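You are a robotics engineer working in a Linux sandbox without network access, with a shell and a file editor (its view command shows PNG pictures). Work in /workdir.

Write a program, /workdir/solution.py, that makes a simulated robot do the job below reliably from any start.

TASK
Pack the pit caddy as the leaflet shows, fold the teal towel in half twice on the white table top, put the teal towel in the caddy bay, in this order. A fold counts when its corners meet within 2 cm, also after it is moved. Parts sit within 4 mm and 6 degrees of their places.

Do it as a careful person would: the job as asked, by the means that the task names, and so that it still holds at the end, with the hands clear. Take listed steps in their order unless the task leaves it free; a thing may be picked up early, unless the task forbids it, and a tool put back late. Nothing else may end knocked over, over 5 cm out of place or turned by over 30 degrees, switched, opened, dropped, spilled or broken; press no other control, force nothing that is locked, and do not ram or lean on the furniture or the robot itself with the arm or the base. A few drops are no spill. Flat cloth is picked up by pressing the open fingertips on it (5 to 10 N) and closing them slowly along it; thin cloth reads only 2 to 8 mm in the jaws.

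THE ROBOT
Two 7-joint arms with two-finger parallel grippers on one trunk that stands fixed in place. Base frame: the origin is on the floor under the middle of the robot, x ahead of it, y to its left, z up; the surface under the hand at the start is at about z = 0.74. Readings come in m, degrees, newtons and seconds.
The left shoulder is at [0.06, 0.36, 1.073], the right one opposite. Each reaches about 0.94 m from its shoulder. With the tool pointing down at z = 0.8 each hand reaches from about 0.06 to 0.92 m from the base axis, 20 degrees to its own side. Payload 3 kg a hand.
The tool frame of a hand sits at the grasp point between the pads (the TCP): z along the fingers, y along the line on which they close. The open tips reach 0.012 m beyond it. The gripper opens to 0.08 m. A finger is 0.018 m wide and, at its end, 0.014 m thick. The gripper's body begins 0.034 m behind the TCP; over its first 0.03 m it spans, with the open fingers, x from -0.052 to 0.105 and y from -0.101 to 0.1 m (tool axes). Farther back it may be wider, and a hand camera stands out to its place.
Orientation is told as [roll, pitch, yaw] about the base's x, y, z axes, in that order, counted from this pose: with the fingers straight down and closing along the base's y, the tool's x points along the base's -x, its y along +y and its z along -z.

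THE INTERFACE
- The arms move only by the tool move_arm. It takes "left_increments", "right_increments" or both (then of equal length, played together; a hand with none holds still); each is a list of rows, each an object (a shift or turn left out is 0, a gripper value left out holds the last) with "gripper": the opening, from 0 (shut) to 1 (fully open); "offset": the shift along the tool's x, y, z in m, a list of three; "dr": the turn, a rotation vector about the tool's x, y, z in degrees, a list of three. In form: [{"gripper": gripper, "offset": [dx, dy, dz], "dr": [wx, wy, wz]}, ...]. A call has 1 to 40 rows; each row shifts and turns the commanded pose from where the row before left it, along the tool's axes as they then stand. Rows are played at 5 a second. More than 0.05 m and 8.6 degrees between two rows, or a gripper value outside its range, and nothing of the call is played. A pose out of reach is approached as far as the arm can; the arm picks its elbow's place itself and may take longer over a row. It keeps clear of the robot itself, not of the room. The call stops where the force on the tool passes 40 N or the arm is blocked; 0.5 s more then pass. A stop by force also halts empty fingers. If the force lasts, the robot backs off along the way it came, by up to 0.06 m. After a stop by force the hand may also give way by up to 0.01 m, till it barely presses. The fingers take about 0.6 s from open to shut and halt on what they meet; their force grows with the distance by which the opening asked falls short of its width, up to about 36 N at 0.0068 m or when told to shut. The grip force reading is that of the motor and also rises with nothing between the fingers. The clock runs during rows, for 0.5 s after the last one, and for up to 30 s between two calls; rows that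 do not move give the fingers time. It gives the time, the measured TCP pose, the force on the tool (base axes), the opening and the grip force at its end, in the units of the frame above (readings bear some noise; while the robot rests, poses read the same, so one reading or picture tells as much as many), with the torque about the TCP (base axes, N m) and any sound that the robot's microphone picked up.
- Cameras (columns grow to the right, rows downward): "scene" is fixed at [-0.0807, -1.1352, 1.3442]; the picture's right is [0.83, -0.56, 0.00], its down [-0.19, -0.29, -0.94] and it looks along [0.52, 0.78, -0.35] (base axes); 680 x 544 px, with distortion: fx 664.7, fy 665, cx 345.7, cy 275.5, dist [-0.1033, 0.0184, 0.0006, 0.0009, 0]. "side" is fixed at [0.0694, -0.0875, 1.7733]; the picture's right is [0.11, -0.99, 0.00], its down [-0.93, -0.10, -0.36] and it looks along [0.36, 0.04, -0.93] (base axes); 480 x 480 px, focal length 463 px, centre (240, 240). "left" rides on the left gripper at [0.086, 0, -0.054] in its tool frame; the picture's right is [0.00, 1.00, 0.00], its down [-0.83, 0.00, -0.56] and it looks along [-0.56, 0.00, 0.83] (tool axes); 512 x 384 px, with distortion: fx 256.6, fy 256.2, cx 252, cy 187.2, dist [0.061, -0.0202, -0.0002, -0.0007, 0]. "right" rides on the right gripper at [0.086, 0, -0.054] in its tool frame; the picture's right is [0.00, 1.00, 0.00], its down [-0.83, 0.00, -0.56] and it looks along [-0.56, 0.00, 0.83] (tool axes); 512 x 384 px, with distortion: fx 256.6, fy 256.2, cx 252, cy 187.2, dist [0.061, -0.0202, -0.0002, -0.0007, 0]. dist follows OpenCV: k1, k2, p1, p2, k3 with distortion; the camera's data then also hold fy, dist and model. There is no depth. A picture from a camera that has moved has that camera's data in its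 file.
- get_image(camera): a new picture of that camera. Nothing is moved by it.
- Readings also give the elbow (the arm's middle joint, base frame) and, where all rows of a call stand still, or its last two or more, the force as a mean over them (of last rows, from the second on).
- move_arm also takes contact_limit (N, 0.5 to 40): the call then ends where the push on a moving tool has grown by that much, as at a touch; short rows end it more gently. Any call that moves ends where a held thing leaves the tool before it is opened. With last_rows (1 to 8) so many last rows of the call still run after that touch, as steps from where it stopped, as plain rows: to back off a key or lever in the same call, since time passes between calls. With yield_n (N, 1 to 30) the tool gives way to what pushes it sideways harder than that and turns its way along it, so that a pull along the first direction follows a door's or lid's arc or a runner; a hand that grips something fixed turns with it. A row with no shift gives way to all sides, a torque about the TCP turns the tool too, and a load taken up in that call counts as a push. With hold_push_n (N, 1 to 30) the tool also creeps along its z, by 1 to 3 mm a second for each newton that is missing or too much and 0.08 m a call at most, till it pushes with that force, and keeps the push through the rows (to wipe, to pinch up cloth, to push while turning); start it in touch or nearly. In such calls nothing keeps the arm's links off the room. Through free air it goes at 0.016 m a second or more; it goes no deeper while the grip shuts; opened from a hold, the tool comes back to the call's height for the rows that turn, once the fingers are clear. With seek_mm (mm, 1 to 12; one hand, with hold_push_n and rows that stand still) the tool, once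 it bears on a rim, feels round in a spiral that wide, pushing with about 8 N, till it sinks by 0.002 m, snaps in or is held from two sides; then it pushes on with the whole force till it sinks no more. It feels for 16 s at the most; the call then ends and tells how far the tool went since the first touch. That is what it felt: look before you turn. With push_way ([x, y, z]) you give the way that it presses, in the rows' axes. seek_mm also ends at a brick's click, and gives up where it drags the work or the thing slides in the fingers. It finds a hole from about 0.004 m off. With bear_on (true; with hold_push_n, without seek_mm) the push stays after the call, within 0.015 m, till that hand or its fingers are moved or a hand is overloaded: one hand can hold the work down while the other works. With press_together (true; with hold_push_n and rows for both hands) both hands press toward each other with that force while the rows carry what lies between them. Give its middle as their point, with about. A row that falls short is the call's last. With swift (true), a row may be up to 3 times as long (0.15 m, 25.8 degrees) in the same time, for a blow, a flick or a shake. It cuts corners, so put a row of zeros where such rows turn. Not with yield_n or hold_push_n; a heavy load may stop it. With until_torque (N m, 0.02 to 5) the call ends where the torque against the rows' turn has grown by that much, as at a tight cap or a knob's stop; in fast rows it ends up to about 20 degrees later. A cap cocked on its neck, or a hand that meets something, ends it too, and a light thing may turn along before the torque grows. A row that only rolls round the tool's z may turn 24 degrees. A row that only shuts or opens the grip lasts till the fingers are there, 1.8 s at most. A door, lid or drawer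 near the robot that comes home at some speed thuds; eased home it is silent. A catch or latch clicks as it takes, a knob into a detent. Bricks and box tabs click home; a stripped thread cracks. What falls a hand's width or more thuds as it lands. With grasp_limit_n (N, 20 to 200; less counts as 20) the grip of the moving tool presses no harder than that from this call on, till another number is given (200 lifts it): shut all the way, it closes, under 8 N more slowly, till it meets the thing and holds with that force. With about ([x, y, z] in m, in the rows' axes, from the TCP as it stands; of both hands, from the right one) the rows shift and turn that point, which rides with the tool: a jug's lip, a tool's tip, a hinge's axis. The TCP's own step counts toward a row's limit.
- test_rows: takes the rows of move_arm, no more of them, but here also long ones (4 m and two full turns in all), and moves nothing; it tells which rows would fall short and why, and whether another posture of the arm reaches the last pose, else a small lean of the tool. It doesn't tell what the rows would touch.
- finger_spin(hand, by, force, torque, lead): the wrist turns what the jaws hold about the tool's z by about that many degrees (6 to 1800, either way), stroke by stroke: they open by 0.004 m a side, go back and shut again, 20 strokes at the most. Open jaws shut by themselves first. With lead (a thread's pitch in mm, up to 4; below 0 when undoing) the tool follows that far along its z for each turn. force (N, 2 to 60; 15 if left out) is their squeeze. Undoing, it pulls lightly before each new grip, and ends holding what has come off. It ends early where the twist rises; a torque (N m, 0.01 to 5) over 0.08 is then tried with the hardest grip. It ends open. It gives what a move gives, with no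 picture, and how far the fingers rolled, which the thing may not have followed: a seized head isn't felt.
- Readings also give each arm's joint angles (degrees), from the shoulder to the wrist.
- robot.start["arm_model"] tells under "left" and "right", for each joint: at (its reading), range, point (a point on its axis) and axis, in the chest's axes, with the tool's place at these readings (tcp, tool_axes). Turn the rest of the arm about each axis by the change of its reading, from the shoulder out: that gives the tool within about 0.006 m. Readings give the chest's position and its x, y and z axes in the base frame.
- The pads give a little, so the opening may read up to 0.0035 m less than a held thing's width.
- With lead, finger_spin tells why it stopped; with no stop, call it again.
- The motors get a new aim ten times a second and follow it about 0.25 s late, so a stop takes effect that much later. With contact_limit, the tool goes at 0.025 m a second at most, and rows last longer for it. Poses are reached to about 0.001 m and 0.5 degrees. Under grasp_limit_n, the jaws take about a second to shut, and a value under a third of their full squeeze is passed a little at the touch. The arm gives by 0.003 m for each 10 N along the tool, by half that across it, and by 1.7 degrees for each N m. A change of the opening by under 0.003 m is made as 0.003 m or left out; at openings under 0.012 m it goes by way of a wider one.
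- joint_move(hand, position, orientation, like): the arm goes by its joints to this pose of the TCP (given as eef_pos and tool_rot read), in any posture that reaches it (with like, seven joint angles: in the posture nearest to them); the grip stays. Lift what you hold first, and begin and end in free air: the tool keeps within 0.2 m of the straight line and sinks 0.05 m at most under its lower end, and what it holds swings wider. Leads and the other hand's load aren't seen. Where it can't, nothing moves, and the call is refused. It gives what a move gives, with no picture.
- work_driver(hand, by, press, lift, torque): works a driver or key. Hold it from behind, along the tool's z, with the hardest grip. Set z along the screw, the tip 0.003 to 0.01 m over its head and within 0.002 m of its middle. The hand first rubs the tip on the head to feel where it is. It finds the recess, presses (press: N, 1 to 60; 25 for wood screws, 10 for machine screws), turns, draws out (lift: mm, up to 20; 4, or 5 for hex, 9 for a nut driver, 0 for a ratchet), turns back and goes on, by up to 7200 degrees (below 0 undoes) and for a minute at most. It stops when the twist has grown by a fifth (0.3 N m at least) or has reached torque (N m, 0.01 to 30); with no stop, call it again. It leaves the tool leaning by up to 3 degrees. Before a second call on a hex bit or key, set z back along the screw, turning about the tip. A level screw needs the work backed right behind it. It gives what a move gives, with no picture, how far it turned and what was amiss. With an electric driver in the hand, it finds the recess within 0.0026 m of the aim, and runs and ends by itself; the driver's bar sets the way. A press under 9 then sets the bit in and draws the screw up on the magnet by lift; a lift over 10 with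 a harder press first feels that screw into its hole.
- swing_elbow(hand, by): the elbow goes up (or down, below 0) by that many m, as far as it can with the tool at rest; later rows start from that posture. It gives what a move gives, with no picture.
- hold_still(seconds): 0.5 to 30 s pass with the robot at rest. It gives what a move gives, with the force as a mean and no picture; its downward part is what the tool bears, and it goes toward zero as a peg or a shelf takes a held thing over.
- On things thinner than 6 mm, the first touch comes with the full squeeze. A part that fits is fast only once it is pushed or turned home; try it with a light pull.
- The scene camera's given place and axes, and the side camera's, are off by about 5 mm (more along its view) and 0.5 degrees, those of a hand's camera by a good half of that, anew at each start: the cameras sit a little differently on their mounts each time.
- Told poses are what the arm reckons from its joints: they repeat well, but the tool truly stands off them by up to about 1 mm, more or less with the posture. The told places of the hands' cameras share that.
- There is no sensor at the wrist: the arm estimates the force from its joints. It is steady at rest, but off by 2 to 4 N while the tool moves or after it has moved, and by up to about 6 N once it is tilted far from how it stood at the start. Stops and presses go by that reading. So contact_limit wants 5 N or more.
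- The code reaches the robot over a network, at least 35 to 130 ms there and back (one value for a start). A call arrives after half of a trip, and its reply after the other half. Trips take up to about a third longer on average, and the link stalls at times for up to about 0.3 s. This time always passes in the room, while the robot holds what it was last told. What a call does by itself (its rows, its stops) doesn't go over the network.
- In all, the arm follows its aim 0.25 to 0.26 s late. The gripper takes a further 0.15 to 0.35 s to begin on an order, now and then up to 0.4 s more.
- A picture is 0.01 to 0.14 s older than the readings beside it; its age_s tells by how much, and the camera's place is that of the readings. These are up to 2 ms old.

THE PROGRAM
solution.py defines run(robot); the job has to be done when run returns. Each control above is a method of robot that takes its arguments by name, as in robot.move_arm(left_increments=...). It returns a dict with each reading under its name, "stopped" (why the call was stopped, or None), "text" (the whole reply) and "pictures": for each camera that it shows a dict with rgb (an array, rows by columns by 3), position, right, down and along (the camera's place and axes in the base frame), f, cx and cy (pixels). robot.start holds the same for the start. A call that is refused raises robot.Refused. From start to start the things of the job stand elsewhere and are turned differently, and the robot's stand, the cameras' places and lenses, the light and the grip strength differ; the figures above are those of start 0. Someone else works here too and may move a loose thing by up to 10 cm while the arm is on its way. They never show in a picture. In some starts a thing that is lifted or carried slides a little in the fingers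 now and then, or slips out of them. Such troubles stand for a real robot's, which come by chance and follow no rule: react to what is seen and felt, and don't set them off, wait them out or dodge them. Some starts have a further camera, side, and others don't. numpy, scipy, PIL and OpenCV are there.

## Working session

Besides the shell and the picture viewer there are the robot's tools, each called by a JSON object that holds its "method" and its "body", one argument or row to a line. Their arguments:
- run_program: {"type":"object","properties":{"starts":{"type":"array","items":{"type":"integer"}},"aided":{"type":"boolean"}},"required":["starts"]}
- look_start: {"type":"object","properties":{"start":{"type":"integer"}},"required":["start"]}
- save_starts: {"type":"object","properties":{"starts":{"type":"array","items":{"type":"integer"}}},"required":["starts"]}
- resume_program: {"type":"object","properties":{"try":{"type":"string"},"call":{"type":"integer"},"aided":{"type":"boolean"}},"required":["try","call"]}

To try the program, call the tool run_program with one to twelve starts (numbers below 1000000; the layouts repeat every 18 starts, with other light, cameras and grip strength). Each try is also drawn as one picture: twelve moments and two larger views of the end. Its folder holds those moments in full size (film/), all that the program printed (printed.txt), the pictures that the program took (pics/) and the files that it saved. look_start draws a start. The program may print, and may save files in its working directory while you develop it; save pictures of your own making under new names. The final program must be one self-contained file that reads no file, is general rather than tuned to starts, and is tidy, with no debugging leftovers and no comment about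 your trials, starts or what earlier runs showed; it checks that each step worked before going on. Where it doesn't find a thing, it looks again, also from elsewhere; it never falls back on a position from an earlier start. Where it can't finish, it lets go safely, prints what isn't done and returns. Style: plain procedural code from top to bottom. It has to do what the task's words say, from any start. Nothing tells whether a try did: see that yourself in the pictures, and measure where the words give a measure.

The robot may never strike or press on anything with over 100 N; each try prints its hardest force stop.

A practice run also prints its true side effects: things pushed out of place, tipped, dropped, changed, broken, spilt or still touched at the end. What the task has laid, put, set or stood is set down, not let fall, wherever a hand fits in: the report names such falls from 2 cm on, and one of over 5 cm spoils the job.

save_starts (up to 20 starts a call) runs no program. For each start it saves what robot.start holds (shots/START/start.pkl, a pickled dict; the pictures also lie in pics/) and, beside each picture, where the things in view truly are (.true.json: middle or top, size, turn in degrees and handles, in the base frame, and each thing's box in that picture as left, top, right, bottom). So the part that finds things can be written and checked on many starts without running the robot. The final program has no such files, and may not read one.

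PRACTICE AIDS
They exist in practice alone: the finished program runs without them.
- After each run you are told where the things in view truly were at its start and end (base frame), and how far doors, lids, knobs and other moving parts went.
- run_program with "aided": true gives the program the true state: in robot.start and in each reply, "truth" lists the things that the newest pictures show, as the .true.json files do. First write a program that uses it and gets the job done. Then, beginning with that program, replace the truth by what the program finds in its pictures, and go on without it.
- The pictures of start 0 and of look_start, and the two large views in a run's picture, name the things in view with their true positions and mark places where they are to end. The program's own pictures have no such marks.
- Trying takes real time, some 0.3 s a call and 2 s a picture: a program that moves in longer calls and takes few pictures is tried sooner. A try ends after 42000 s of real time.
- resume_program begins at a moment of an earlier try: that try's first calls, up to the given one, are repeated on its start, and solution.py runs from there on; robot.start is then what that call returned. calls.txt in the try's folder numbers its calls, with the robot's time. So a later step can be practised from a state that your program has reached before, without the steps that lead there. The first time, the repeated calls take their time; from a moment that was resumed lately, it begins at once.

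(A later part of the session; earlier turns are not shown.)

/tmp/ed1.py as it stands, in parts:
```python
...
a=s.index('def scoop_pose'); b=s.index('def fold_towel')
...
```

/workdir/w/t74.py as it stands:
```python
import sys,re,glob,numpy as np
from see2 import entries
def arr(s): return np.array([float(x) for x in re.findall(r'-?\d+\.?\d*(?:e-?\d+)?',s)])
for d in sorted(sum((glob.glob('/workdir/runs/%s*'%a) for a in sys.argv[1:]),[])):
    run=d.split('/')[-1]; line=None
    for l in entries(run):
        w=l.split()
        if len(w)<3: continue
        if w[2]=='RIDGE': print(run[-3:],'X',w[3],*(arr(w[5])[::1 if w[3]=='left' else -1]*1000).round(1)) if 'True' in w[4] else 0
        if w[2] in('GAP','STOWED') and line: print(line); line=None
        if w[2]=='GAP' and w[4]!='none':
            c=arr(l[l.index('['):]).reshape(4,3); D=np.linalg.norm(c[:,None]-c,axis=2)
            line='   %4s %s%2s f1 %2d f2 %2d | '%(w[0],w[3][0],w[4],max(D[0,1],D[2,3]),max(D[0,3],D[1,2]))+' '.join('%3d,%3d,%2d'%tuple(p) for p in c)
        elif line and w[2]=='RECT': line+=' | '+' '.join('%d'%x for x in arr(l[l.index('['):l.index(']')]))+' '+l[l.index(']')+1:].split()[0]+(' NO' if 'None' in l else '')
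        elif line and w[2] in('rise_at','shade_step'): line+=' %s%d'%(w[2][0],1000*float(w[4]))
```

```bash
cd /workdir/w; python3 t74.py 105 | cut -c1-150 | grep -v "t18 f1" ; python3 t74.py 104 | cut -c1-150
```

```text
109 X right 5.2 4.0
    955 t88 f1 34 f2 76 | -32, 21, 9 -24, 12, 8  43,-24,17  12,-10,18 | 219 161 195 143 24 NO
109 X right 3.4 4.6
   1152 t28 f1 20 f2 28 |  16, -9, 1  -2,  0, 1  -6,  3, 6  -8,  5, 7 | 194 150 204 137 10.4 NO
110 X left 3.5 3.8
110 X left 6.2 5.4
111 X left 4.5 5.0
    616 t17 f1  9 f2 17 |   1,  3, 1  10,  1, 1  -6, -2, 7  -6, -1, 6 | 199 140 199 137 3.4
    634 t16 f1  7 f2 15 |   2,  2, 1   8, -2, 1  -5, -1, 9  -6,  1, 8 | 199 139 199 137 3.1 s17 s21 r10
    657 b12 f1  3 f2 12 |   2,  3, 6   5,  1, 5  -3, -2,14  -4, -1,12 | 204 141 204 138 2 s18 s18 r15
113 X right 3.5 3.5
   1070 t95 f1 65 f2 56 | -37, 40, 1   6, -9, 9  27,-30, 3   3,  0, 1 | 196 183 210 138 21.4 NO
114 X right 4.0 8.2
   1014 t12 f1 12 f2  2 |   6, -2, 2  -5,  2, 3  -6,  1, 1   6, -1, 1 | 200 141 201 137 7.5 s20 s17 r7
   1035 b11 f1  9 f2  3 |   5, -3, 7  -4,  1, 7  -5,  2, 5   3, -1, 5 | 203 143 205 137 5.2 s22 s17 r10
116 X left 4.3 5.0
    651 t19 f1 14 f2 18 |  -5, -3,14  -3, -1,15   9, -2, 1   0,  5,10 | 199 137 200 137 3
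    669 t16 f1 13 f2 15 |  -4, -1,14  -1,  0,15   5, -3, 1   0,  5,10 | 199 137 199 137 2 s20 s20 r16
    692 t16 f1 11 f2 16 |  -4, -2,11  -5,  0,11   8, -1, 1   0,  4, 8 | 197 137 198 138 2 s19 s18 r12
    702 t16 f1 11 f2 16 |  -4, -2,11  -5,  0,11   8, -1, 1   0,  4, 8 | 196 138 199 137 2.1 s17 s18 r14
    722 t17 f1 10 f2 17 |  -4, -2,10  -6, -2,11   8, -1, 1   1,  4, 7 | 197 138 198 138 2.5 s17 s18 r14
116 X left 3.1 4.8
   1045 t26 f1 17 f2 26 |  -2,  3, 2  15,  0, 1  -7, -5,14  -6,  1, 6 | 200 140 203 136 7.9
   1063 t22 f1 12 f2 22 |  -2,  2, 3  10,  0, 1  -4, -4,18  -4,  1, 8 | 200 141 201 137 7.8 s23 s26 r17
   1085 t21 f1 11 f2 20 |  -1,  3, 3  10,  0, 1  -4, -4,16  -4,  1, 8 | 196 141 201 136 7 s20 s23 r15
   1105 t21 f1 11 f2 21 |  -1,  3, 3  10,  0, 1  -5, -3,16  -4,  1, 9 | 195 139 201 137 7.3 s20 s25 r14
117 X left 4.1 4.8
    668 t17 f1 13 f2 15 |   7,  3, 2  -5,  9, 1  -3, -6, 1   1, -7, 4 | 201 149 195 135 9.1
    686 t16 f1 11 f2 14 |   4,  2, 2  -5,  9, 1  -2, -5, 1   2, -5, 4 | 201 146 196 137 7 s23 s17 r7
    708 b13 f1  9 f2 13 |   3,  2, 5  -4,  8, 5  -1, -5, 5   2, -4, 8 | 205 149 202 137 5.8 s26 s18 r10
120 X left 3.3 4.2
122 X left 3.2 4.5
    676 t27 f1 27 f2 23 |  -2, -3, 1  -5, -7,14  16,  2, 9  -9,  9, 1 | 201 144 199 136 6.8
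    694 t21 f1 20 f2 13 |  -4, -3, 1  -2, -5, 6  11, -3, 3  -5, 10, 1 | 199 143 198 137 5.3 s22 s27 r9
    717 b14 f1 13 f2 12 |  -1, -4, 5   1, -4, 9   6,  0, 5  -5,  8, 5 | 205 145 203 138 4.2 s15 s21 r13
124 X right 4.6 4.6
    550 t21 f1 19 f2 14 |  12, -6, 7  -3,  5, 1  -8, -1, 4  -1,  1, 7 | 194 146 204 138 7.7
    569 t17 f1 17 f2 11 |   7, -8, 8  -3,  5, 3  -6,  2, 5   2,  2, 7 | 197 145 201 139 7.8 s85 s33
124 X right 4.1 4.6
    948 t22 f1 16 f2 20 |  -6,  2,13  -3,  1,14  11, -6, 1  -2,  4, 3 | 196 142 200 136 5.4
    967 t20 f1 15 f2 19 |  -3,  3,14  -1,  3,15   8, -8, 1  -3,  3, 3 | 195 141 201 136 5 s27 s30 r14
    988 t21 f1 16 f2 20 |  -3,  1,12  -4,  1,14  10, -7, 1  -2,  4, 4 | 195 140 199 136 4.6 s28 s27 r14
   1009 t23 f1 16 f2 23 |  -4,  0, 9  -7,  0,13  12, -5, 1   0,  6, 4 | 197 136 199 137 4.5 s28 s31 r13
102 X right 3.6 4.9
    630 t13 f1  8 f2 10 |  -1,  2, 2   7,  1, 1  -1, -4, 5  -5,  1, 4 | 197 139 202 137 3.2
    653 t10 f1  7 f2  8 |  -1,  1, 1   6,  0, 1  -1, -3, 4  -3,  1, 4 | 201 139 197 136 2.6 r10 s22 s26
    677 b 8 f1  5 f2  5 |  -1,  1, 6   4, -1, 5   0, -2, 8  -3,  2, 8 | 204 140 204 140 2.9 r13 s21 s20
t83 X right 4.3 4.7
    937 t25 f1 20 f2 24 |  -3, -2, 6  17, -2, 7  -7,  2,11  -7,  2, 5 | 199 141 197 136 3.4
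    955 t24 f1 21 f2 23 |  -5, -2, 7  16, -6, 7  -5,  3,11  -6,  4, 6 | 199 143 196 137 2.8 r11 s17 s22
    978 b12 f1  7 f2 12 |  -1, -3,12   6, -3,10  -3,  3,16  -3,  4,11 | 204 145 200 138 2.9 r16 s15 s18
t87 X left 3.2 4.4
    795 t53 f1 52 f2 43 |   5,-14, 1 -11, -1, 1 -15,-12, 5  20, 27, 6 | 201 136 199 140 7.5
    813 t52 f1 51 f2 47 |   1,-15, 1 -12,  0, 1 -12,-11, 5  24, 26, 6 | 201 137 197 140 6.2 r7 s91 s27
t87 X left 3.6 4.4
   1252 t26 f1 12 f2 26 |  -8,  0,20  -3,  3,12   0, -1, 7  11, -2, 2 | 195 140 201 136 3.4
   1270 t22 f1 10 f2 21 |  -5,  2,20  -3,  2,12  -1, -1, 7   8, -3, 3 | 194 137 203 137 2.3 r18 s20 s17
t88 X right 4.8 7.5
    609 t58 f1 48 f2 58 | -12, -1, 1  24, 32, 2   5,-23, 1 -17, -8, 2 | 204 156 202 131 11.9 NO
t88 X right 3.4 3.4
    888 t30 f1 29 f2 25 |  -9,  9, 6  -2, -4,23  -1,-16, 1  12, 10, 1 | 195 143 202 154 7.5 NO
t88 X right 4.4 4.8
   1236 t50 f1 35 f2 49 |  24,-12, 1  -3, 11, 3 -11, -3, 6 -10,  5,33 | 206 158 199 140 17 NO
t89 X left 4.0 4.4
    989 t17 f1 12 f2 16 |  10, -1, 1  -2,  0, 1  -6,  0, 5  -2,  0,12 | 197 137 200 139 3.5
   1007 t15 f1 10 f2 15 |   8, -2, 1  -2,  0, 1  -5,  1, 7  -2,  1,12 | 199 137 197 138 2.1 r13 s31 s21
   1037 b15 f1  6 f2 15 |   6, -4, 5   0, -2, 5  -4,  2,10  -2,  4,15 | 203 140 204 140 2.4 r18 s32 s14
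t90 X left 3.2 5.0
    728 t20 f1 12 f2 20 |  -2,  3, 1  10,  7, 1  -5, -7, 1  -3, -4, 1 | 204 149 199 136 10.4
    746 t15 f1  9 f2 15 |  -1,  4, 1   8,  5, 1  -4, -5, 2  -3, -3, 1 | 202 147 199 135 7.9 r8 s34 s30
    770 b 8 f1  5 f2  9 |  -1,  2, 6   4,  3, 5  -2, -3, 8  -1, -2, 6 | 201 147 203 135 5.2 r11 s29 s22
t91 X right 3.2 4.0
    933 t29 f1 21 f2 22 |  -6,-10,20  -8,  1, 6  10, 13,13   4, -4, 1 | 202 140 202 136 7.5
    952 t25 f1 23 f2 25 |  -5, -7,25  -7,  1, 8  11, 10,17   2, -5, 1 | 203 140 200 136 6.5 r23 s28 s39
t91 X left 3.4 4.0
   1251 t25 f1 21 f2 24 |  11, -5, 1  -7,  4, 4  -6, -6, 5   1,  7,20 | 202 138 199 138 3
   1269 t23 f1 21 f2 23 |   9, -6, 2  -8,  5, 5  -5, -5, 5   4,  6,21 | 204 138 197 139 2.5 r14 s28 s24
   1291 b22 f1 21 f2 22 |   4, -4, 7  -6,  4,11  -4, -6,12   6,  7,26 | 204 143 203 137 2.9 r19 s30 s22
t92 X right 2.9 3.8
    758 t19 f1 18 f2 15 |  -3, -3, 6  -4,  1, 2  -5,  5, 1  12, -3, 1 | 197 143 205 135 3.7
    781 t18 f1 17 f2 16 |  -4,  2, 5  -1,  2, 3  -3,  4, 2   9, -8, 1 | 199 142 198 134 2.8 r5 s19 s26
    805 b 9 f1  7 f2  9 |  -2,  1,10  -2,  1, 8  -2,  0, 6   5, -3, 5 | 204 141 202 137 2.8 r10 s21 s19
t93 X left 4.0 4.7
    602 t17 f1 13 f2 17 |  -2,-10, 3  -6,  0, 2  -2,  8, 1  10,  2, 1 | 193 148 203 138 13.4 NO
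t95 X left 5.6 5.5
   1216 t22 f1 21 f2 21 |  -7, 11, 1  13,  3, 2  -3, -9,10  -4, -4, 7 | 201 147 197 137 7.8
   1234 t21 f1 16 f2 16 |  -4, 11, 2   8,  0, 1  -1, -7,12  -2, -3,10 | 200 146 199 137 7.4 r12 s15 s24
   1264 b17 f1  8 f2 14 |  -2,  8, 7   4,  2, 6  -1, -5,18  -1, -4,15 | 203 148 203 139 5.8 r16 s16 s21
t99 X left 3.0 5.1
t99 X right 3.9 4.3
    861 t12 f1  8 f2 11 |   4, -5, 1   0,  1, 1  -5, -1, 4   1,  4, 7 | 196 140 198 140 4.3
    879 t13 f1  8 f2 13 |   2, -6, 1  -2,  1, 1  -3,  1, 5   2,  5, 8 | 197 141 199 139 4.5 r8 s80 s63
    902 b19 f1 10 f2 18 |   3, -8, 5  -2, -1, 5  -3, -1,10   1,  9,12 | 202 143 202 141 3.6 r9 s94 s75
t99 X left 3.2 5.3
   1105 t32 f1 27 f2 24 |  11, -3, 1  -9, 16, 1  -4, -8, 1   3, -5,23 | 202 145 198 140 9.2
   1121 t28 f1 24 f2 24 |   7, -4, 1  -9, 14, 5  -1, -9, 5   4, -1,24 | 201 144 196 140 6.1 r21 s27 s19
```

```bash
cd /workdir/runs; for d in $(ls -d 0[6-9]*_start* 10*_start*); do [ -f $d/log.txt ] || continue; if grep -q "> fill_seat  seat(dark" $d/log.txt; then n=$(awk '/PACKED|> lift_towel/{exit} /held thing left/{c++} END{print c+0}' $d/log.txt); f=$(grep -c "> fill_seat" $d/log.txt); e=$(grep " END " $d/log.txt | grep -o True | wc -l); echo "${d/_start/_}:d$n,f$f,e$e"; fi; done | awk -F: '{ if ($2!="d0,f10,e10") printf "%s ", $0; n++ } END {print "\ntotal", n}'
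```

```text
061_1:d0,f13,e10 061_11:d0,f14,e10 061_12:d2,f17,e10 061_13:d2,f15,e10 061_14:d0,f13,e10 061_15:d1,f17,e10 061_17:d1,f14,e10 061_18:d2,f17,e10 061_20:d2,f15,e10 061_4:d0,f12,e2 061_7:d5,f22,e5 061_9:d0,f12,e10 064_21:d0,f12,e10 064_22:d0,f11,e10 064_23:d0,f15,e10 064_24:d2,f15,e10 064_26:d0,f15,e10 064_27:d1,f14,e10 064_28:d0,f13,e10 064_32:d2,f16,e10 064_33:d0,f14,e10 064_34:d0,f12,e10 064_37:d2,f15,e10 064_7:d1,f12,e10 096_38:d0,f14,e10 096_39:d0,f12,e10 096_40:d0,f12,e10 096_41:d0,f13,e10 096_42:d1,f15,e10 096_43:d2,f15,e10 096_44:d0,f14,e10 096_45:d0,f12,e10 096_46:d1,f13,e10 096_47:d2,f18,e4 096_48:d0,f15,e10 096_49:d0,f13,e10 097_50:d0,f13,e10 097_51:d2,f16,e10 097_52:d0,f12,e10 097_53:d0,f14,e10 097_54:d3,f14,e10 097_55:d1,f19,e10 097_56:d0,f14,e10 097_57:d0,f13,e10 097_58:d0,f11,e10 097_59:d1,f15,e10 097_60:d1,f14,e10 097_61:d2,f19,e5 101_62:d2,f23,e10 101_63:d0,f13,e10 101_64:d1,f12,e10 101_65:d5,f19,e10 101_66:d0,f13,e10 101_67:d0,f13,e10 101_68:d0,f14,e10 101_69:d1,f15,e10 102_70:d3,f26,e5 102_71:d0,f16,e10 102_72:d0,f11,e10 102_73:d0,f13,e10 102_74:d0,f19,e10 102_75:d0,f12,e10 102_76:d0,f11,e10 102_77:d0,f13,e10 102_78:d0,f13,e10 102_79:d1,f27,e9 103_70:d2,f14,e10 103_80:d1,f16,e10 103_81:d0,f13,e10 103_82:d0,f11,e10 103_83:d1,f18,e1 103_84:d4,f22,e10 103_85:d0,f13,e10 103_86:d0,f13,e10 104_102:d0,f14,e10 104_83:d0,f15,e10 104_87:d3,f19,e10 104_88:d2,f14,e10 104_89:d0,f14,e10 104_90:d0,f11,e10 104_91:d2,f17,e10 104_92:d1,f16,e10 104_93:d0,f12,e10 104_95:d0,f13,e10 104_97:d0,f12,e10 104_99:d0,f12,e10 105_109:d2,f18,e10 105_110:d0,f15,e10 105_111:d0,f12,e10 105_113:d1,f14,e10 105_114:d0,f13,e10 105_116:d0,f13,e10 105_117:d0,f16,e10 105_118:d1,f23,e5 105_120:d4,f19,e10 105_121:d3,f31,e8 105_122:d1,f15,e10 105_124:d0,f12,e10 
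total 98
```

```bash
cd /workdir; cat src/b_cam.py src/e_find.py
```

```text
# ---------------------------------------------------------------- cameras

def make_view(picture, mount=None):
    """A picture with its camera; mount corrects the told place of a hand's camera."""
    axes = unit([picture["right"], picture["down"], picture["along"]])
    view = {"at": np.array(picture["position"], float), "axes": axes, "raw": picture["rgb"],
            "focal": np.array([picture["f"], picture.get("fy", picture["f"])], float),
            "centre": np.array([picture["cx"], picture["cy"]], float),
            "dist": np.array(picture.get("dist", np.zeros(5)), float), "maps": {}}
    if mount is not None:
        view.update(remounted(view, mount))
    rgb = picture["rgb"].astype(np.float32)
    some = rgb[::4, ::4].reshape(-1, 3)
    pale = some[np.ptp(some, axis=1) < 0.36 * some.max(axis=1)]
    pale = pale[pale.sum(axis=1) >= np.percentile(pale.sum(axis=1), 50)]
    view["rgb"] = rgb / np.maximum(np.median(pale, axis=0), 1.0)
    return view


def remounted(view, mount):
    """The camera shifted and turned along its own axes."""
    twist = Rotation.from_rotvec(mount[3:], degrees=True).as_matrix()
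    return {**view, "at": view["at"] + mount[:3] @ view["axes"], "axes": twist.T @ view["axes"]}


def project(view, points):
    local = (np.asarray(points, float) - view["at"]) @ view["axes"].T
    flat = local[..., :2] / np.maximum(local[..., 2:], 1e-3)
    flat = np.clip(flat, -1.5, 1.5)
    x, y = flat[..., 0], flat[..., 1]
    k1, k2, p1, p2, k3 = view["dist"]
    r2 = x * x + y * y
    gain = 1 + r2 * (k1 + r2 * (k2 + r2 * k3))
    bent = np.stack([x * gain + 2 * p1 * x * y + p2 * (r2 + 2 * x * x),
                     y * gain + 2 * p2 * x * y + p1 * (r2 + 2 * y * y)], -1)
    return bent * view["focal"] + view["centre"]


def sample(image, pixels):
    """Picture values between pixels; NaN outside the picture."""
    return ndimage.map_coordinates(image, [pixels[..., 1], pixels[..., 0]], order=1, cval=np.nan)


def ramp(value, low, high):
    return np.clip((value - low) / (high - low), 0.0, 1.0)


HUES = {"red": (0, 20), "yellow": (45, 17), "green": (130, 27), "teal": (176, 23),
        "blue": (220, 20), "purple": (272, 28)}


def layer(view, name):
    """How much each pixel looks like a colour, 'dark' or 'pale'; NaN where the fingers are."""
    maps, rgb = view["maps"], view["rgb"]
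    if name in maps:
        return maps[name]
    if "hsv" not in maps:
        maps["hsv"] = cv2.cvtColor(cv2.GaussianBlur(rgb, (0, 0), 0.7), cv2.COLOR_RGB2HSV)
    hue, saturation, value = np.moveaxis(maps["hsv"], -1, 0)
    if name == "bright":
        result = rgb.mean(axis=2)
    elif name == "pale":
        result = rgb.min(axis=2)
    elif name == "strong":
        result = rgb.max(axis=2)
    elif name == "ruddy":
        result = rgb[..., 0] - rgb[..., 1]
    elif name == "white":
        result = ramp(value, 0.3, 0.45) * ramp(saturation, 0.38, 0.24)
    elif name == "dark":
        result = ramp(value, 0.42, 0.25) * ramp(saturation * value, 0.14, 0.08)
    else:
        middle, spread = HUES[name]
        result = (ramp(np.abs(wrap(hue - middle)), spread * 1.3, spread * 0.8)
                  * ramp(saturation, 0.15, 0.28) * ramp(saturation * value, 0.03, 0.07))
    if "hidden" in view:
        result = np.where(view["hidden"], np.nan, result)
    maps[name] = result.astype(np.float32)
    return maps[name]


def fit_outline(views, outline, guess, leeway, reaches=(6, 4, 3, 2, 2)):
    """Fits a shape's parameters to the edges in the pictures.

    outline(parameters, view) lists the shape's edges as (pixels, a pixel on the side where
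    the layer is higher, layer name, least step). Leeway is how far each parameter is expected
    to be off. Returns the parameters and the share of the visible outline that was met.
    """
    guess, leeway = np.array(guess, float), np.array(leeway, float)
    free = np.flatnonzero(leeway > 0)
    values, share = guess.copy(), 0.0

    def traced(parameters):
        return np.vstack([edge[0] for view in views for edge in outline(parameters, view)])

    for reach in reaches:
        steps = np.arange(-reach - 1, reach + 1.01, 0.25)
        normals, offsets, strengths = [], [], []
        for view in views:
            for pixels, high_side, name, least in outline(values, view):
                normal = unit(np.gradient(pixels, axis=0))[:, ::-1] * [1, -1]
                normal *= np.sign(np.sum((high_side - pixels) * normal, axis=1, keepdims=True))
                profile = sample(layer(view, name), pixels[:, None] + steps[:, None] * normal[:, None])
                rise = profile[:, 8:] - profile[:, :-8]
                seen = np.isfinite(rise).all(axis=1)
                rise = np.nan_to_num(rise)
                peak = rise.max(axis=1, keepdims=True)
                near = np.abs(steps[4:-4] - steps[4:-4][rise.argmax(axis=1)][:, None]) <= 1.5
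                weight = np.maximum(rise - 0.6 * peak, 0) * near + 1e-9
                normals.append(normal)
                offsets.append(weight @ steps[4:-4] / weight.sum(axis=1))
                strengths.append(np.where(seen & np.isfinite(least), peak[:, 0] / least, np.nan))
        normals, offsets, strengths = map(np.concatenate, (normals, offsets, strengths))
        found = np.nan_to_num(strengths) >= 1
        if found.sum() < 8:
            return values, 0.0
        here = traced(values)
        slopes = np.stack([np.sum((traced(values + 0.01 * leeway * (np.arange(len(guess)) == k))
                                   - here) * normals, axis=1) / 0.01 for k in free], axis=1)
        drift = (values - guess)[free] / leeway[free]
        change = np.zeros(len(free))
        for tolerance in np.geomspace(reach, 0.6, 6):
            weight = found / (1 + ((offsets - slopes @ change) / tolerance) ** 2) ** 2
            change = np.linalg.solve(slopes.T * weight @ slopes + np.eye(len(free)),
                                     slopes.T * weight @ offsets - drift)
        values[free] += change * leeway[free]
        met = found & (np.abs(offsets - slopes @ change) < 1.2)
        share = met.sum() / max(np.isfinite(strengths).sum(), min(0.25 * len(met), 24))
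    return values, share


# Edges of a finger's dark pad with the gripper open: from, to, and the way to the lighter side.
PAD_EDGES = (([0.0087, 0.043, 0.00926], [0.0087, 0.048, 0.00926], [0, 0, 1]),
             ([-0.00795, 0.043, -0.0062], [-0.00795, 0.047, -0.0062], [-1, 0, 0]),
             ([0.0087, 0.0493, 0.008], [0.0087, 0.0493, -0.0045], [0, 1, 0]),
             ([0.005, 0.0479, -0.0062], [-0.007, 0.0479, -0.0062], [0, 1, 0]),
             ([-0.0077, 0.0395, -0.0045], [-0.0077, 0.0395, -0.001], [0, -1, 0]))


def find_mount(view, pose):
    """Where a hand's camera really sits, from where it sees the open fingers' pads."""
    axes = tool_axes(pose)
    edges = [(pose[:3] + segment(a, b, 10) * [1, side, 1] @ axes.T, axes @ np.multiply(way, [1, side, 1]) / 1000)
             for side in (-1, 1) for a, b, way in PAD_EDGES]
    points = np.vstack([line for line, _ in edges])
    ways = np.vstack([np.tile(way, (10, 1)) for _, way in edges])
    across = np.arange(-0.008, 0.0081, 0.001)
    shifts = lattice(across, across, np.arange(-0.012, 0.0121, 0.0015))
    moved = points - (shifts @ view["axes"])[:, None]
    level = np.log(layer(view, "bright") + 0.05)
    steps = sample(level, project(view, moved + ways)) - sample(level, project(view, moved - ways))
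    best = shifts[np.nanmean(np.clip(steps, -0.7, 0.7), axis=1).argmax()]

    def outline(mount, _):
        camera = remounted(view, mount)
        return [(project(camera, line), project(camera, line + way), "bright", 0.08) for line, way in edges]

    return fit_outline([view], outline, np.r_[best, 0, 0, 0], [0.003, 0.003, 0.004, 0, 0, 0.4])


def finger_mask(view, pose, width):
    """The pixels that a hand's own fingers cover."""
    mask = np.zeros(view["raw"].shape[:2], np.uint8)
    for side in (-1, 1):
        for block in (lattice([-0.01, 0.01], [-0.001, 0.016], [-0.008, 0.012]),
                      np.vstack([lattice([-0.011, 0.011], [0.005, 0.018], [-0.006]),
                                 lattice([-0.012, 0.012], [0.0, 0.028], [-0.03])]),
                      lattice([-0.012, 0.012], [-0.001, 0.028], [-0.05, -0.026])):
            corners = pose[:3] + (block + [0, width / 2, 0]) * [1, side, 1] @ tool_axes(pose).T
            cv2.fillConvexPoly(mask, cv2.convexHull(np.int32(project(view, corners))), 1)
    return mask > 0


def covered(view, clouds):
    """The view with the things that these clouds outline blanked out."""
    mask = np.uint8(view["hidden"])
    for cloud in clouds:
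        cv2.fillConvexPoly(mask, cv2.convexHull(np.int32(project(view, cloud))), 1)
    return {**view, "hidden": mask > 0, "maps": {}}


def look(robot, hand):
    """A new view from a hand's camera."""
    view = make_view(robot.get_image(camera=hand)["pictures"][hand], state["mount"].get(hand))
    view["pose"] = state["pose"][hand].copy()
    view["hidden"] = finger_mask(view, view["pose"], state["width"][hand])
    return view


# ---------------------------------------------------------------- finding the rigid things

def likeness(views, groups, feet, axes, in_view=0.03, unseen=0.0):
    """How well each pose (feet, axes) of a thing agrees with the views, from 0 to 1.

    A group is (points, their normals, layer name, whether that layer should be high).
    Where less than the share in_view of a group shows, the rest counts as unseen.
    """
    product = np.ones(len(feet))
    for points, normals, name, wanted in groups:
        total, weight = np.zeros(len(feet)), np.zeros(len(feet))
        where = feet[:, None] + points @ axes.transpose(0, 2, 1)
        facing = normals @ axes.transpose(0, 2, 1)
        for view in views:
            value = sample(layer(view, name), project(view, where))
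            share = np.maximum(np.sum(facing * unit(view["at"] - where), axis=-1) - 0.15, 0) * np.isfinite(value)
            total += np.sum(share * np.nan_to_num(value if wanted else 1 - value), axis=1)
            weight += share.sum(axis=1)
        missing = np.maximum(in_view * len(points) - weight, 0)
        product *= (total + unseen * missing) / (weight + missing)
    return product


def flat(points):
    return np.asarray(points, float), np.tile(UP, (len(points), 1))


def round_side(radius, heights, count=12):
    points = np.vstack([arc(radius, z, count=count) for z in heights])
    return points, unit(points * [1, 1, 0])


def joined(*patches):
    return np.vstack([patch[0] for patch in patches]), np.vstack([patch[1] for patch in patches])


def box_face(axis, sign, points):
    points = np.insert(np.asarray(points, float), axis, sign * PACK_SIZE[axis] / 2, axis=1)
    return points + UP * PACK_SIZE[2] / 2, np.tile(sign * np.eye(3)[axis], (len(points), 1))


def part_looks(kind, colour):
    """Patches on a part's surface and what they look like."""
    if kind == "wheel":
        tyre, dish = arc(0.0255, WHEEL_HEIGHT, count=16), arc(0.016, WHEEL_HEIGHT - 0.002, count=12)
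        under = [(points * [1, 1, -1] + UP * WHEEL_HEIGHT, -flat(points)[1]) for points in (tyre, dish)]
        return [(*joined(flat(tyre), under[0], round_side(WHEEL_RADIUS, [0.007, 0.018])), "dark", True),
                (*joined(flat(dish), under[1]), "white", True)]
    if kind == "pack":
        faces = [box_face(1, sign, lattice([-0.009, 0.009], [-0.043, -0.02, 0.02, 0.043])) for sign in (-1, 1)]
        faces += [box_face(2, sign, lattice([-0.009, 0.009], [-0.02, -0.007, 0.007, 0.02])) for sign in (-1, 1)]
        faces += [box_face(0, sign, lattice([-0.02, 0.0, 0.02], [-0.043, -0.02, 0.043])) for sign in (-1, 1)]
        labels = [box_face(0, sign, lattice([-0.015, 0.0, 0.015], [-0.007, 0.019, 0.035])) for sign in (-1, 1)]
        corners = lattice([-0.021, 0.021], [-0.032, 0.032], [0.096])
        return [(*joined(*faces), colour, True), (*joined(*labels, flat(corners)), colour, False)]
    cap = joined(round_side(0.008, [0.063, 0.071], 8), flat(arc(0.005, 0.074, count=8)))
    shoulder = arc(0.0125, 0.0545, count=12)
    plain = joined(round_side(0.014, [0.008, 0.022]), (shoulder, unit(shoulder * [1, 1, 0] + 0.015 * UP)))
    return [(*joined(cap, round_side(0.0135, [0.035, 0.045])), colour, True), (*cap, colour, True),
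            (*plain, "white", True)]


def part_edges(kind, colour, foot, axes, view):
    """The edges by which a part is fitted in a view."""
    eye = (view["at"] - foot) @ axes
    toward = heading(eye)
    edges = []

    def add(points, shift, name="pale", least=0.12):
        edges.append((project(view, foot + points @ axes.T), project(view, foot + (points + shift) @ axes.T),
                      name, least))

    def outward(points):
        return unit(points * [1, 1, 0]) * 0.001

    if kind == "wheel":
        face = WHEEL_HEIGHT if eye[2] > WHEEL_HEIGHT / 2 else 0.0
        dish = arc(DISH_RADIUS, face, count=72)
        add(dish, -outward(dish), least=0.25)
    elif kind == "pack":
        sign = np.sign(eye[0])
        label = np.c_[np.full(4, sign * PACK_SIZE[0] / 2), LABEL]
        least = 0.2 if sign * unit(eye - label.mean(axis=0))[0] > 0.2 else np.inf
        for a, b in zip(label, np.roll(label, 1, axis=0)):
            add(segment(a, b, 12)[1:-1], (label.mean(axis=0) - (a + b) / 2) * 0.05, least=least)
        shows = np.sign(eye - UP * PACK_SIZE[2] / 2) * (np.abs(eye - UP * PACK_SIZE[2] / 2) > PACK_SIZE / 2)
        for along in range(3):
            i, j = (along + 1) % 3, (along + 2) % 3
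            for a, b in lattice([-1, 1], [-1, 1]):
                corner = a * np.eye(3)[i] + b * np.eye(3)[j]
                line = (corner * (PACK_SIZE / 2 - PACK_ROUNDING) + UP * PACK_SIZE[2] / 2
                        + segment(-0.4, 0.4, 10)[:, None] * PACK_SIZE[along] * np.eye(3)[along])
                add(line, -corner * 0.001, colour, 0.35 if (shows[i] == a) != (shows[j] == b) else np.inf)
    else:
        wide = np.degrees(np.arccos(min(0.014 / np.hypot(*eye[:2]), 0.9))) * 0.8
        add(arc(0.014, BAND[1], toward - wide, toward + wide, 14), UP * 0.001)
        add(arc(0.014, BAND[0], toward - wide, toward + wide, 14), -UP * 0.001)
        add(arc(0.0086, CAP[0], toward - 65, toward + 65, 10), -UP * 0.001)
        for sign in (-1, 1):
            side = np.r_[direction(toward + sign * wide / 0.8), 0]
            add(segment(BAND[0] + 0.002, BAND[1] - 0.002, 8)[:, None] * UP + 0.014 * side, -0.001 * side, colour, 0.3)
            add(segment(CAP[0] + 0.003, CAP[1] - 0.002, 6)[:, None] * UP + 0.0086 * side, -0.001 * side, colour, 0.3)
    return edges


def refit(views, part, leeway=(0.004, 0.004, 0, 0, 0, 5), frame=np.eye(3), reaches=(6, 4, 3, 2)):
    """The part fitted to the views' edges, and the share of them that it meets.

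    Leeway is given as three shifts along and three turns about the axes of the frame.
    """
    pivot = part["foot"] + part["axes"] @ UP * HEIGHTS[part["kind"]] * 0.7

    def posed(change):
        twist = Rotation.from_rotvec(frame @ change[3:], degrees=True).as_matrix()
        return pivot + frame @ change[:3] + twist @ (part["foot"] - pivot), twist @ part["axes"]

    def outline(change, view):
        return part_edges(part["kind"], part["colour"], *posed(change), view)

    change, share = fit_outline(views, outline, np.zeros(6), leeway, reaches)
    foot, axes = posed(change)
    return {**part, "foot": foot, "axes": axes}, share


def part_likeness(views, part, above=-1.0, **options):
    """The likeness of a part at its pose, going by what lies more than above over its foot."""
    looks = [(points[points[:, 2] > above], normals[points[:, 2] > above], name, wanted)
             for points, normals, name, wanted in part_looks(part["kind"], part["colour"])]
    return float(likeness(views, looks, part["foot"][None], part["axes"][None], **options)[0])


def middle_of(part):
    return part["foot"] + part["axes"] @ UP * HEIGHTS[part["kind"]] / 2


def stands(part):
    return part["axes"][2, 2] > 0.7


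def resting_poses(kind, upright):
    """The ways in which a part can rest on a level: its axes and the height of its middle."""
    if upright:
        ways = [(np.eye(3), HEIGHTS[kind] / 2, 180 if kind == "pack" else 1)]
    elif kind == "pack":
        ways = [(turn(0, 90), PACK_SIZE[0] / 2, 360), (turn(0, 0, 90), PACK_SIZE[1] / 2, 360)]
    else:
        ways = [(turn(0, 90), WHEEL_RADIUS if kind == "wheel" else 0.014, 180 if kind == "wheel" else 360)]
    return [(turn(yaw) @ axes, height) for axes, height, turns in ways for yaw in range(0, turns, 12)]


def resting_at(part, cell, axes, height):
    """The part with these axes and its middle at that height over the cell."""
    return {**part, "foot": cell + UP * height - axes @ UP * HEIGHTS[part["kind"]] / 2, "axes": axes}


def search_parts(views, kind, colour, count, cells, upright):
    """The likeliest poses of a kind of part on these cells, each with a score.

    From one place alone a standing part can look like a lying one, so that counts for less.
    """
    near = np.zeros(len(cells), bool)
    for view in views:
        gap = cv2.distanceTransform(np.uint8(~(layer(view, colour) > 0.6)), cv2.DIST_L2, 3)
        where = cells + UP * (HEIGHTS[kind] * 0.8 if upright else 0.02)
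        slack = 0.026 if kind == "wheel" else 0.003 if upright else 0.015
        near |= sample(gap, project(view, where)) < slack * view["focal"][0] / np.linalg.norm(where - view["at"], axis=1)
    cells = cells[near]
    if not len(cells):
        return []
    blank, looks, ways = {"kind": kind, "colour": colour}, part_looks(kind, colour), resting_poses(kind, upright)
    scores = np.array([likeness(views, looks, resting_at(blank, cells, *way)["foot"], way[0][None]) for way in ways])
    found = []
    for _ in range(count + 2):
        way, cell = np.unravel_index(scores.argmax(), scores.shape)
        if scores[way, cell] < 0.15:
            break
        part, share = refit(views, resting_at(blank, cells[cell], *ways[way]))
        shown = np.isfinite([sample(layer(view, colour), project(view, [middle_of(part)])) for view in views]).sum()
        trust = 1.0 if upright or shown > 1 else 0.55
        found.append({**part, "score": trust * part_likeness(views, part) * (0.3 + 0.7 * share)})
        scores[:, np.linalg.norm(cells - cells[cell], axis=1) < (0.045 if kind == "wheel" else 0.026)] = 0
    return found


def find_parts(views, kind, colour, count, cells):
    """Up to count parts of a kind, standing or fallen over on these cells (points on a level), best first."""
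    found = []
    for upright in (True, False):
        candidates, found = found + search_parts(views, kind, colour, count, cells, upright), []
        for part in sorted(candidates, key=lambda part: -part["score"]):
            apart = 0.026 if all(map(stands, found + [part])) else 0.045
            if part["score"] > 0.3 and all(np.linalg.norm(middle_of(part) - middle_of(other)) > apart for other in found):
                found.append(part)
        if sum(part["score"] > 0.65 for part in found) >= count:
            break
    return found[:count]


def caddy_edges(frame, view):
    edges = []

    def add(points, shift, name, least):
        edges.append((project(view, placed(frame, points)), project(view, placed(frame, points + shift)), name, least))

    for spot in RINGS.values():
        for radius, way in ((RING_RADII[1], -1), (RING_RADII[0], 1)):
            circle = arc(radius, RING_TOP, count=24)
            add(circle + np.r_[spot, 0], way * unit(circle * [1, 1, 0]) / 1000, "strong", 0.035)
    eye = (view["at"] - placed(frame, np.zeros(3))) @ turn(frame[2])
    corners = [arc(1.0, 0, first, first + 90, 6) for first in range(0, 360, 90)]
    middles = [np.r_[np.sign(corner[2, :2]) * (CADDY_HALF - CADDY_CORNER), 0] for corner in corners]
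    line = np.vstack([np.vstack([segment(middles[k - 1], middles[k], 30)[1:-1], np.tile(middles[k], (6, 1))])
                      for k in range(4)])
    out = np.vstack([np.vstack([np.tile(corner[0], (28, 1)), corner]) for corner in corners])
    rim, foot = line + out * CADDY_CORNER + UP * RIM_HEIGHT, line + out * (CADDY_CORNER - FOOT_INSET) + UP * FOOT_HEIGHT
    outside = np.sum((eye - rim) * out, axis=1) / eye[2]
    add(rim, -out / 1000, "ruddy", np.where(outside < 0.06, 0.06, np.inf))
    add(foot, -out / 1000, "ruddy", np.where(outside < 0.06, np.inf, 0.04))
    return edges


def refit_caddy(views, frame, reaches=(6, 4, 3, 2)):
    views = [covered(view, packed_clouds(frame)) for view in views]
    return fit_outline(views, caddy_edges, frame, [0.004, 0.004, 2.0], reaches)


def find_caddy(views):
    """The caddy's place and yaw, or None."""
    cells = block([0.1, -0.9, state["table"] + 0.02], [1.0, 0.9, state["table"] + 0.02], 0.005)
    rows = len(np.unique(cells[:, 0]))
    red = np.nan_to_num(np.array([sample(layer(view, "red"), project(view, cells)) for view in views])).max(axis=0)
    mass = ndimage.uniform_filter(red.reshape(rows, -1), 50).ravel()
    middle = cells[mass.argmax()]
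    inner = lattice(span(-0.138, 0.138, 0.046), span(-0.118, 0.118, 0.04), [0.03])
    inner = inner[(np.abs(inner[:, :2]) > CADDY_HALF - 0.02).any(axis=1)]
    looks = [(*flat(inner), "white", False), (*flat(inner * [1.17, 1.2, 1]), "red", False)]
    frames = lattice(span(-0.06, 0.06, 0.006), span(-0.06, 0.06, 0.006), np.arange(-90, 90, 3.0))
    frames[:, :2] += middle[:2]
    feet = np.c_[frames[:, :2], np.full(len(frames), state["table"])]
    scores = likeness(views, looks, feet, Rotation.from_euler("z", frames[:, 2:], degrees=True).as_matrix())
    alike = np.abs(frames[:, 2] - frames[scores.argmax(), 2]) < 20
    best = np.median(frames[alike & (scores >= 0.97 * scores.max())], axis=0)
    fits = [refit_caddy(views, best + [0, 0, flip], (8, 6, 4, 3, 2)) for flip in (0, 180)]
    frame, share = max(fits, key=lambda fit: fit[1])
    return np.r_[frame[:2], wrap(frame[2])] if share > 0.5 else None


def find_leaflet(views):
    """The middle of the leaflet's foot and its yaw, from its six red pictures; or None."""
    def on_sheet(spots):
        spots = np.array(spots, float)
        return (np.c_[0.5 * spots[:, 1], spots[:, 0], 0.866 * spots[:, 1]], np.tile([-0.866, 0, 0.5], (len(spots), 1)))

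    pictures = [lattice([left - wide, left, left + wide], [up - 0.01, up + 0.01]) for left, up, wide in
                ((0.145, 0.043, 0.022), (0.008, 0.05, 0.035), (-0.135, 0.035, 0.036), (-0.135, 0.07, 0.036),
                 (0.145, 0.178, 0.03), (0.0, 0.17, 0.016), (-0.13, 0.173, 0.026))]
    blank = np.vstack([lattice([0.195, 0.08, -0.075, -0.193], [0.03, 0.06, 0.165]),
                       lattice([0.145, 0.0, -0.135], [0.004, 0.139])])
    looks = [(*on_sheet(np.vstack(pictures)), "red", True), (*on_sheet(blank), "red", False)]
    frames = lattice(span(0.1, 0.55, 0.012), span(-0.45, 0.45, 0.015), [-24, -12, 0, 12, 24]) + state["caddy"] * [1, 1, 0]
    for reach in ((0.015, 0.02, 10), (0.005, 0.005, 2), None):
        feet = np.c_[frames[:, :2], np.full(len(frames), state["table"])]
        scores = likeness(views, looks, feet, Rotation.from_euler("z", frames[:, 2:], degrees=True).as_matrix(), 0.4)
        frame = frames[scores.argmax()]
        if reach:
            frames = frame + lattice(*[np.linspace(-r, r, 9) for r in reach])
    return frame if scores.max() > 0.4 else None


def heap_cloud(views, colour, cells, tallest):
    """Points in a heap of cloth: above the cells, wherever all views show its colour."""
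    def shown(points):
        seen = np.array([sample(layer(view, colour), project(view, points)) for view in views])
        return np.isfinite(seen).any(axis=0) & ~(seen < 0.4).any(axis=0)

    cells = cells[shown(cells)]
    points = np.vstack([cells + UP * height for height in span(0.005, tallest, 0.012)])
    return points[shown(points)]
```

```bash
cd /workdir; cd runs; for d in 096_start47 097_start61 102_start70 103_start83 102_start79; do echo == $d; grep "held thing left" $d/log.txt | sed 's/stopped in.*measured one//' | cut -c1-140; grep " survey " $d/log.txt | tail -1 | cut -c1-200; grep "> fill_seat" $d/log.txt | tail -1;  done
```

```text
== 096_start47
 241  338.7   STOP  [heard: thud] [l, [0.6031 0.1407 0.9547], [ 0.3 -1.4  0.5], 0]
 264  376.6   STOP  [] [l, [ 0.427  -0.0997  0.8611], [-0.1  0.6 -0.7], 0]
 432  692.5  survey  -> None 4 [<blue pack [621.5 112.3 763.5] z[56.9  6.3] y96 s0.85>, <blue pack [ 419.3 -104.3  752.5] z[-38.1 -42.8] y-132 s0.84>, <purple bottle [458.6 -35.1 740. ] z[0. 0.] y-0 s
 419  665.3 > fill_seat  seat(blue pack 0.004)
== 097_start61
 156  211.6    STOP  [] [l, [0.5083 0.066  0.8941], [-0.1  0.3 -1.4], 0.0477]
 233  329.4   STOP  [heard: thud] [l, [0.6326 0.033  0.9559], [-0.7  0.8  0.2], 0.0382]
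 376  593.4  survey  -> None 2 [<blue pack [656.6  56.  763.5] z[53.5 20.5] y111 s0.70>, <purple bottle [360.2 159.7 740. ] z[0. 0.] y0 s0.64>, <green bottle [318.6 -52.  740. ] z[0. 0.] y-0 s0.62>, <
 371  583.7 > fill_seat  seat(blue pack 0.004)
== 102_start70
 240  367.3   STOP  [] [l, [0.4409 0.0753 0.9427], [-0.4 -0.9  0.6], 0]
 286  429.1   STOP  [] [l, [0.5248 0.0569 0.9557], [0.2 0.  0.5], 0.0371]
 460  761.3    STOP  [] [l, [0.4499 0.1254 0.8314], [ 0.1 -0.2  0.8], 0]
 490  817.0  survey  -> None 2 [<blue pack [558.7  54.6 763.5] z[ 55.  -16.1] y74 s0.82>, <purple bottle [412.9 -31.6 740. ] z[0. 0.] y0 s0.60>, <green bottle [451.5 114.  740. ] z[0. 0.] y0 s0.56>, <
 486  810.2 > fill_seat  seat(blue pack 0.004)
== 103_start83
 754 1000.9   STOP  [] [l, [ 0.4246 -0.2575  0.8808], [0.4 0.  0. ], 0.0347]
1046 1379.9  survey  -> None 2 [<dark wheel [605.7  95.5 740. ] z[0. 0.] y-0 s0.93>, <dark wheel [385.6  12.2 740. ] z[0. 0.] y-0 s0.90>, <dark wheel [ 437.  -252.5  740. ] z[0. 0.] y-0 s0.81>, <blue 
1039 1364.3 > fill_seat  seat(dark wheel 0.029)
== 102_start79
 352  445.8   STOP  [heard: thud] [l, [0.3285 0.0577 0.9439], [ 0.9  0.6 -0.3], 0.009]
 663 1399.0  survey  -> None 6 [<red bottle [693.6 436.8 740. ] z[0. 0.] y0 s0.37>] cpu32.5
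 649 1354.1 > fill_seat  seat(red bottle 0.004)
```

```bash
cd /workdir/w; cat > t88.py <<'E'
import re,glob,numpy as np
def arr(s): return np.array([float(x) for x in re.findall(r'-?\d+\.?\d*(?:e-?\d+)?',s)])
for d in sorted(glob.glob('/workdir/runs/10[1-5]_*')+glob.glob('/workdir/runs/09[67]_*')):
    Ls=open(d+'/log.txt').read().splitlines(); cad=None
    for i,l in enumerate(Ls):
        if 'PACKED' in l or '> lift_towel' in l: break
        if 'find_caddy ->' in l and cad is None and '[' in l: cad=arr(l[l.index('['):])[:2]
        if 'held thing left' in l:
            p=arr(l[l.rindex('[l,' if '[l,' in l else '[r,'):])[:3]
            pk=[b for b in Ls[:i] if '> pick_up' in b][-1]; m=re.search(r'<(\w+ \w+) \[(.*?)\]',pk); name=m[1]
            before=[b for b in Ls[:i] if ' survey ' in b][-1]; after=next((b for b in Ls[i:] if ' survey ' in b),'')
            P=lambda s:[(arr(a)/1000,arr(z)) for a,z in re.findall('<'+name+r' \[(.*?)\] z\[(.*?)\]',s)]
            new=[(a,z) for a,z in P(after) if all(np.linalg.norm(a-b)>.01 for b,_ in P(before))]
            print(d[-12:].replace('start','').strip('/'),name.split()[1],re.search(r'row \d+',l)[0],'at',((p[:2]-cad)*100).round(),'z%d'%(100*(p[2]-.74)),*['-> %s d%d %s'%(((a[:2]-cad)*100).round(),100*np.linalg.norm(a[:2]-p[:2]),'lying'*bool(abs(z).max()>20)) for a,z in new] or ['LOST'])
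E
python3 t88.py
```

```text
096_42 wheel row 1 at [  3. -46.] z6 LOST
096_43 pack row 8 at [  9. -17.] z21 -> [  8. -32.] d15 lying
096_43 pack row 2 at [  9. -31.] z11 LOST
096_46 wheel row 3 at [ 18. -19.] z15 LOST
096_47 pack row 6 at [ 14. -14.] z21 -> [ 16. -17.] d3 lying
096_47 pack row 1 at [ -3. -38.] z12 -> [ -4. -38.] d0 lying
097_51 wheel row 2 at [  6. -52.] z5 LOST
097_51 pack row 3 at [ -7. -43.] z21 -> [ -4. -45.] d3 lying
097_54 wheel row 1 at [ -8. -19.] z6 LOST
097_54 wheel row 6 at [ -3. -26.] z5 -> [ -3. -26.] d0 
097_54 bottle row 5 at [ -1. -30.] z20 -> [ -0. -35.] d5 lying
097_55 wheel row 4 at [  2. -36.] z15 -> [  2. -32.] d3 
097_59 bottle row 3 at [ -7. -27.] z10 LOST
097_60 wheel row 3 at [  3. -46.] z15 -> [  3. -48.] d2 
097_61 wheel row 3 at [  5. -26.] z15 -> [  4. -27.] d1 
097_61 pack row 3 at [ 17. -30.] z21 -> [ 20. -27.] d3 lying
101_62 wheel row 3 at [ -9. -52.] z14 LOST
101_62 wheel row 2 at [ 16. -19.] z5 LOST
101_64 wheel row 5 at [ -6. -12.] z15 -> [-10. -17.] d6 
101_65 wheel row 1 at [ -6. -52.] z5 LOST
101_65 wheel row 2 at [ -8. -27.] z5 LOST
101_65 wheel row 5 at [  7. -32.] z15 -> [ 10. -25.] d7 
101_65 wheel row 4 at [ -5. -47.] z15 LOST
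101_65 pack row 2 at [ -3. -38.] z11 LOST
101_69 pack row 3 at [ -7. -43.] z11 LOST
102_70 pack row 3 at [ -7. -30.] z20 LOST
102_70 pack row 3 at [  2. -32.] z21 -> [  5. -32.] d3 lying
102_70 bottle row 6 at [ -6. -25.] z9 -> [ -6. -27.] d1 
102_79 bottle row 3 at [-13. -27.] z20 -> [ 24. -19.] d37 
103_70 wheel row 1 at [  6. -20.] z6 LOST
103_70 wheel row 3 at [  6. -20.] z15 -> [  7. -20.] d1 
103_80 wheel row 2 at [  8. -19.] z5 LOST
103_83 wheel row 3 at [ -4. -54.] z14 LOST
103_84 wheel row 3 at [ -0. -49.] z15 LOST
103_84 wheel row 1 at [  1. -41.] z15 -> [ -5. -38.] d7 
103_84 pack row 3 at [ -4. -21.] z21 -> [-10. -20.] d6 lying
103_84 bottle row 3 at [ 16. -31.] z10 LOST
104_87 wheel row 1 at [-11. -26.] z5 LOST
104_87 wheel row 3 at [  1. -19.] z15 LOST
104_87 bottle row 6 at [ -2. -18.] z20 -> [ -4. -24.] d6 lying
104_88 wheel row 3 at [  3. -52.] z5 LOST
104_88 pack row 3 at [ -7. -30.] z11 LOST
104_91 wheel row 3 at [ 19. -20.] z15 LOST
104_91 pack row 3 at [ 17. -31.] z21 -> [ 15. -36.] d5 lying
104_92 bottle row 2 at [ 11. -31.] z10 LOST
105_109 wheel row 2 at [  6. -40.] z5 LOST
105_109 pack row 3 at [ 17. -31.] z21 -> [ 16. -26.] d4 lying
105_113 pack row 3 at [ 14. -34.] z21 LOST
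105_118 pack row 5 at [ 16. -18.] z21 -> [ 25. -22.] d10 lying
105_120 wheel row 3 at [ -0. -49.] z15 -> [ -0. -50.] d0 
105_120 bottle row 3 at [ 16. -31.] z20 -> [ 16. -31.] d0 lying
105_120 bottle row 1 at [ 16. -33.] z5 -> [ 15. -27.] d5 lying
105_120 bottle row 3 at [ -6. -26.] z4 LOST
105_121 wheel row 2 at [-15. -23.] z5 LOST
105_121 bottle row 2 at [ 11. -42.] z9 LOST
105_121 bottle row 4 at [ -8. -25.] z20 LOST
105_122 wheel row 1 at [ -0. -49.] z4 -> [ -0. -49.] d0 
```

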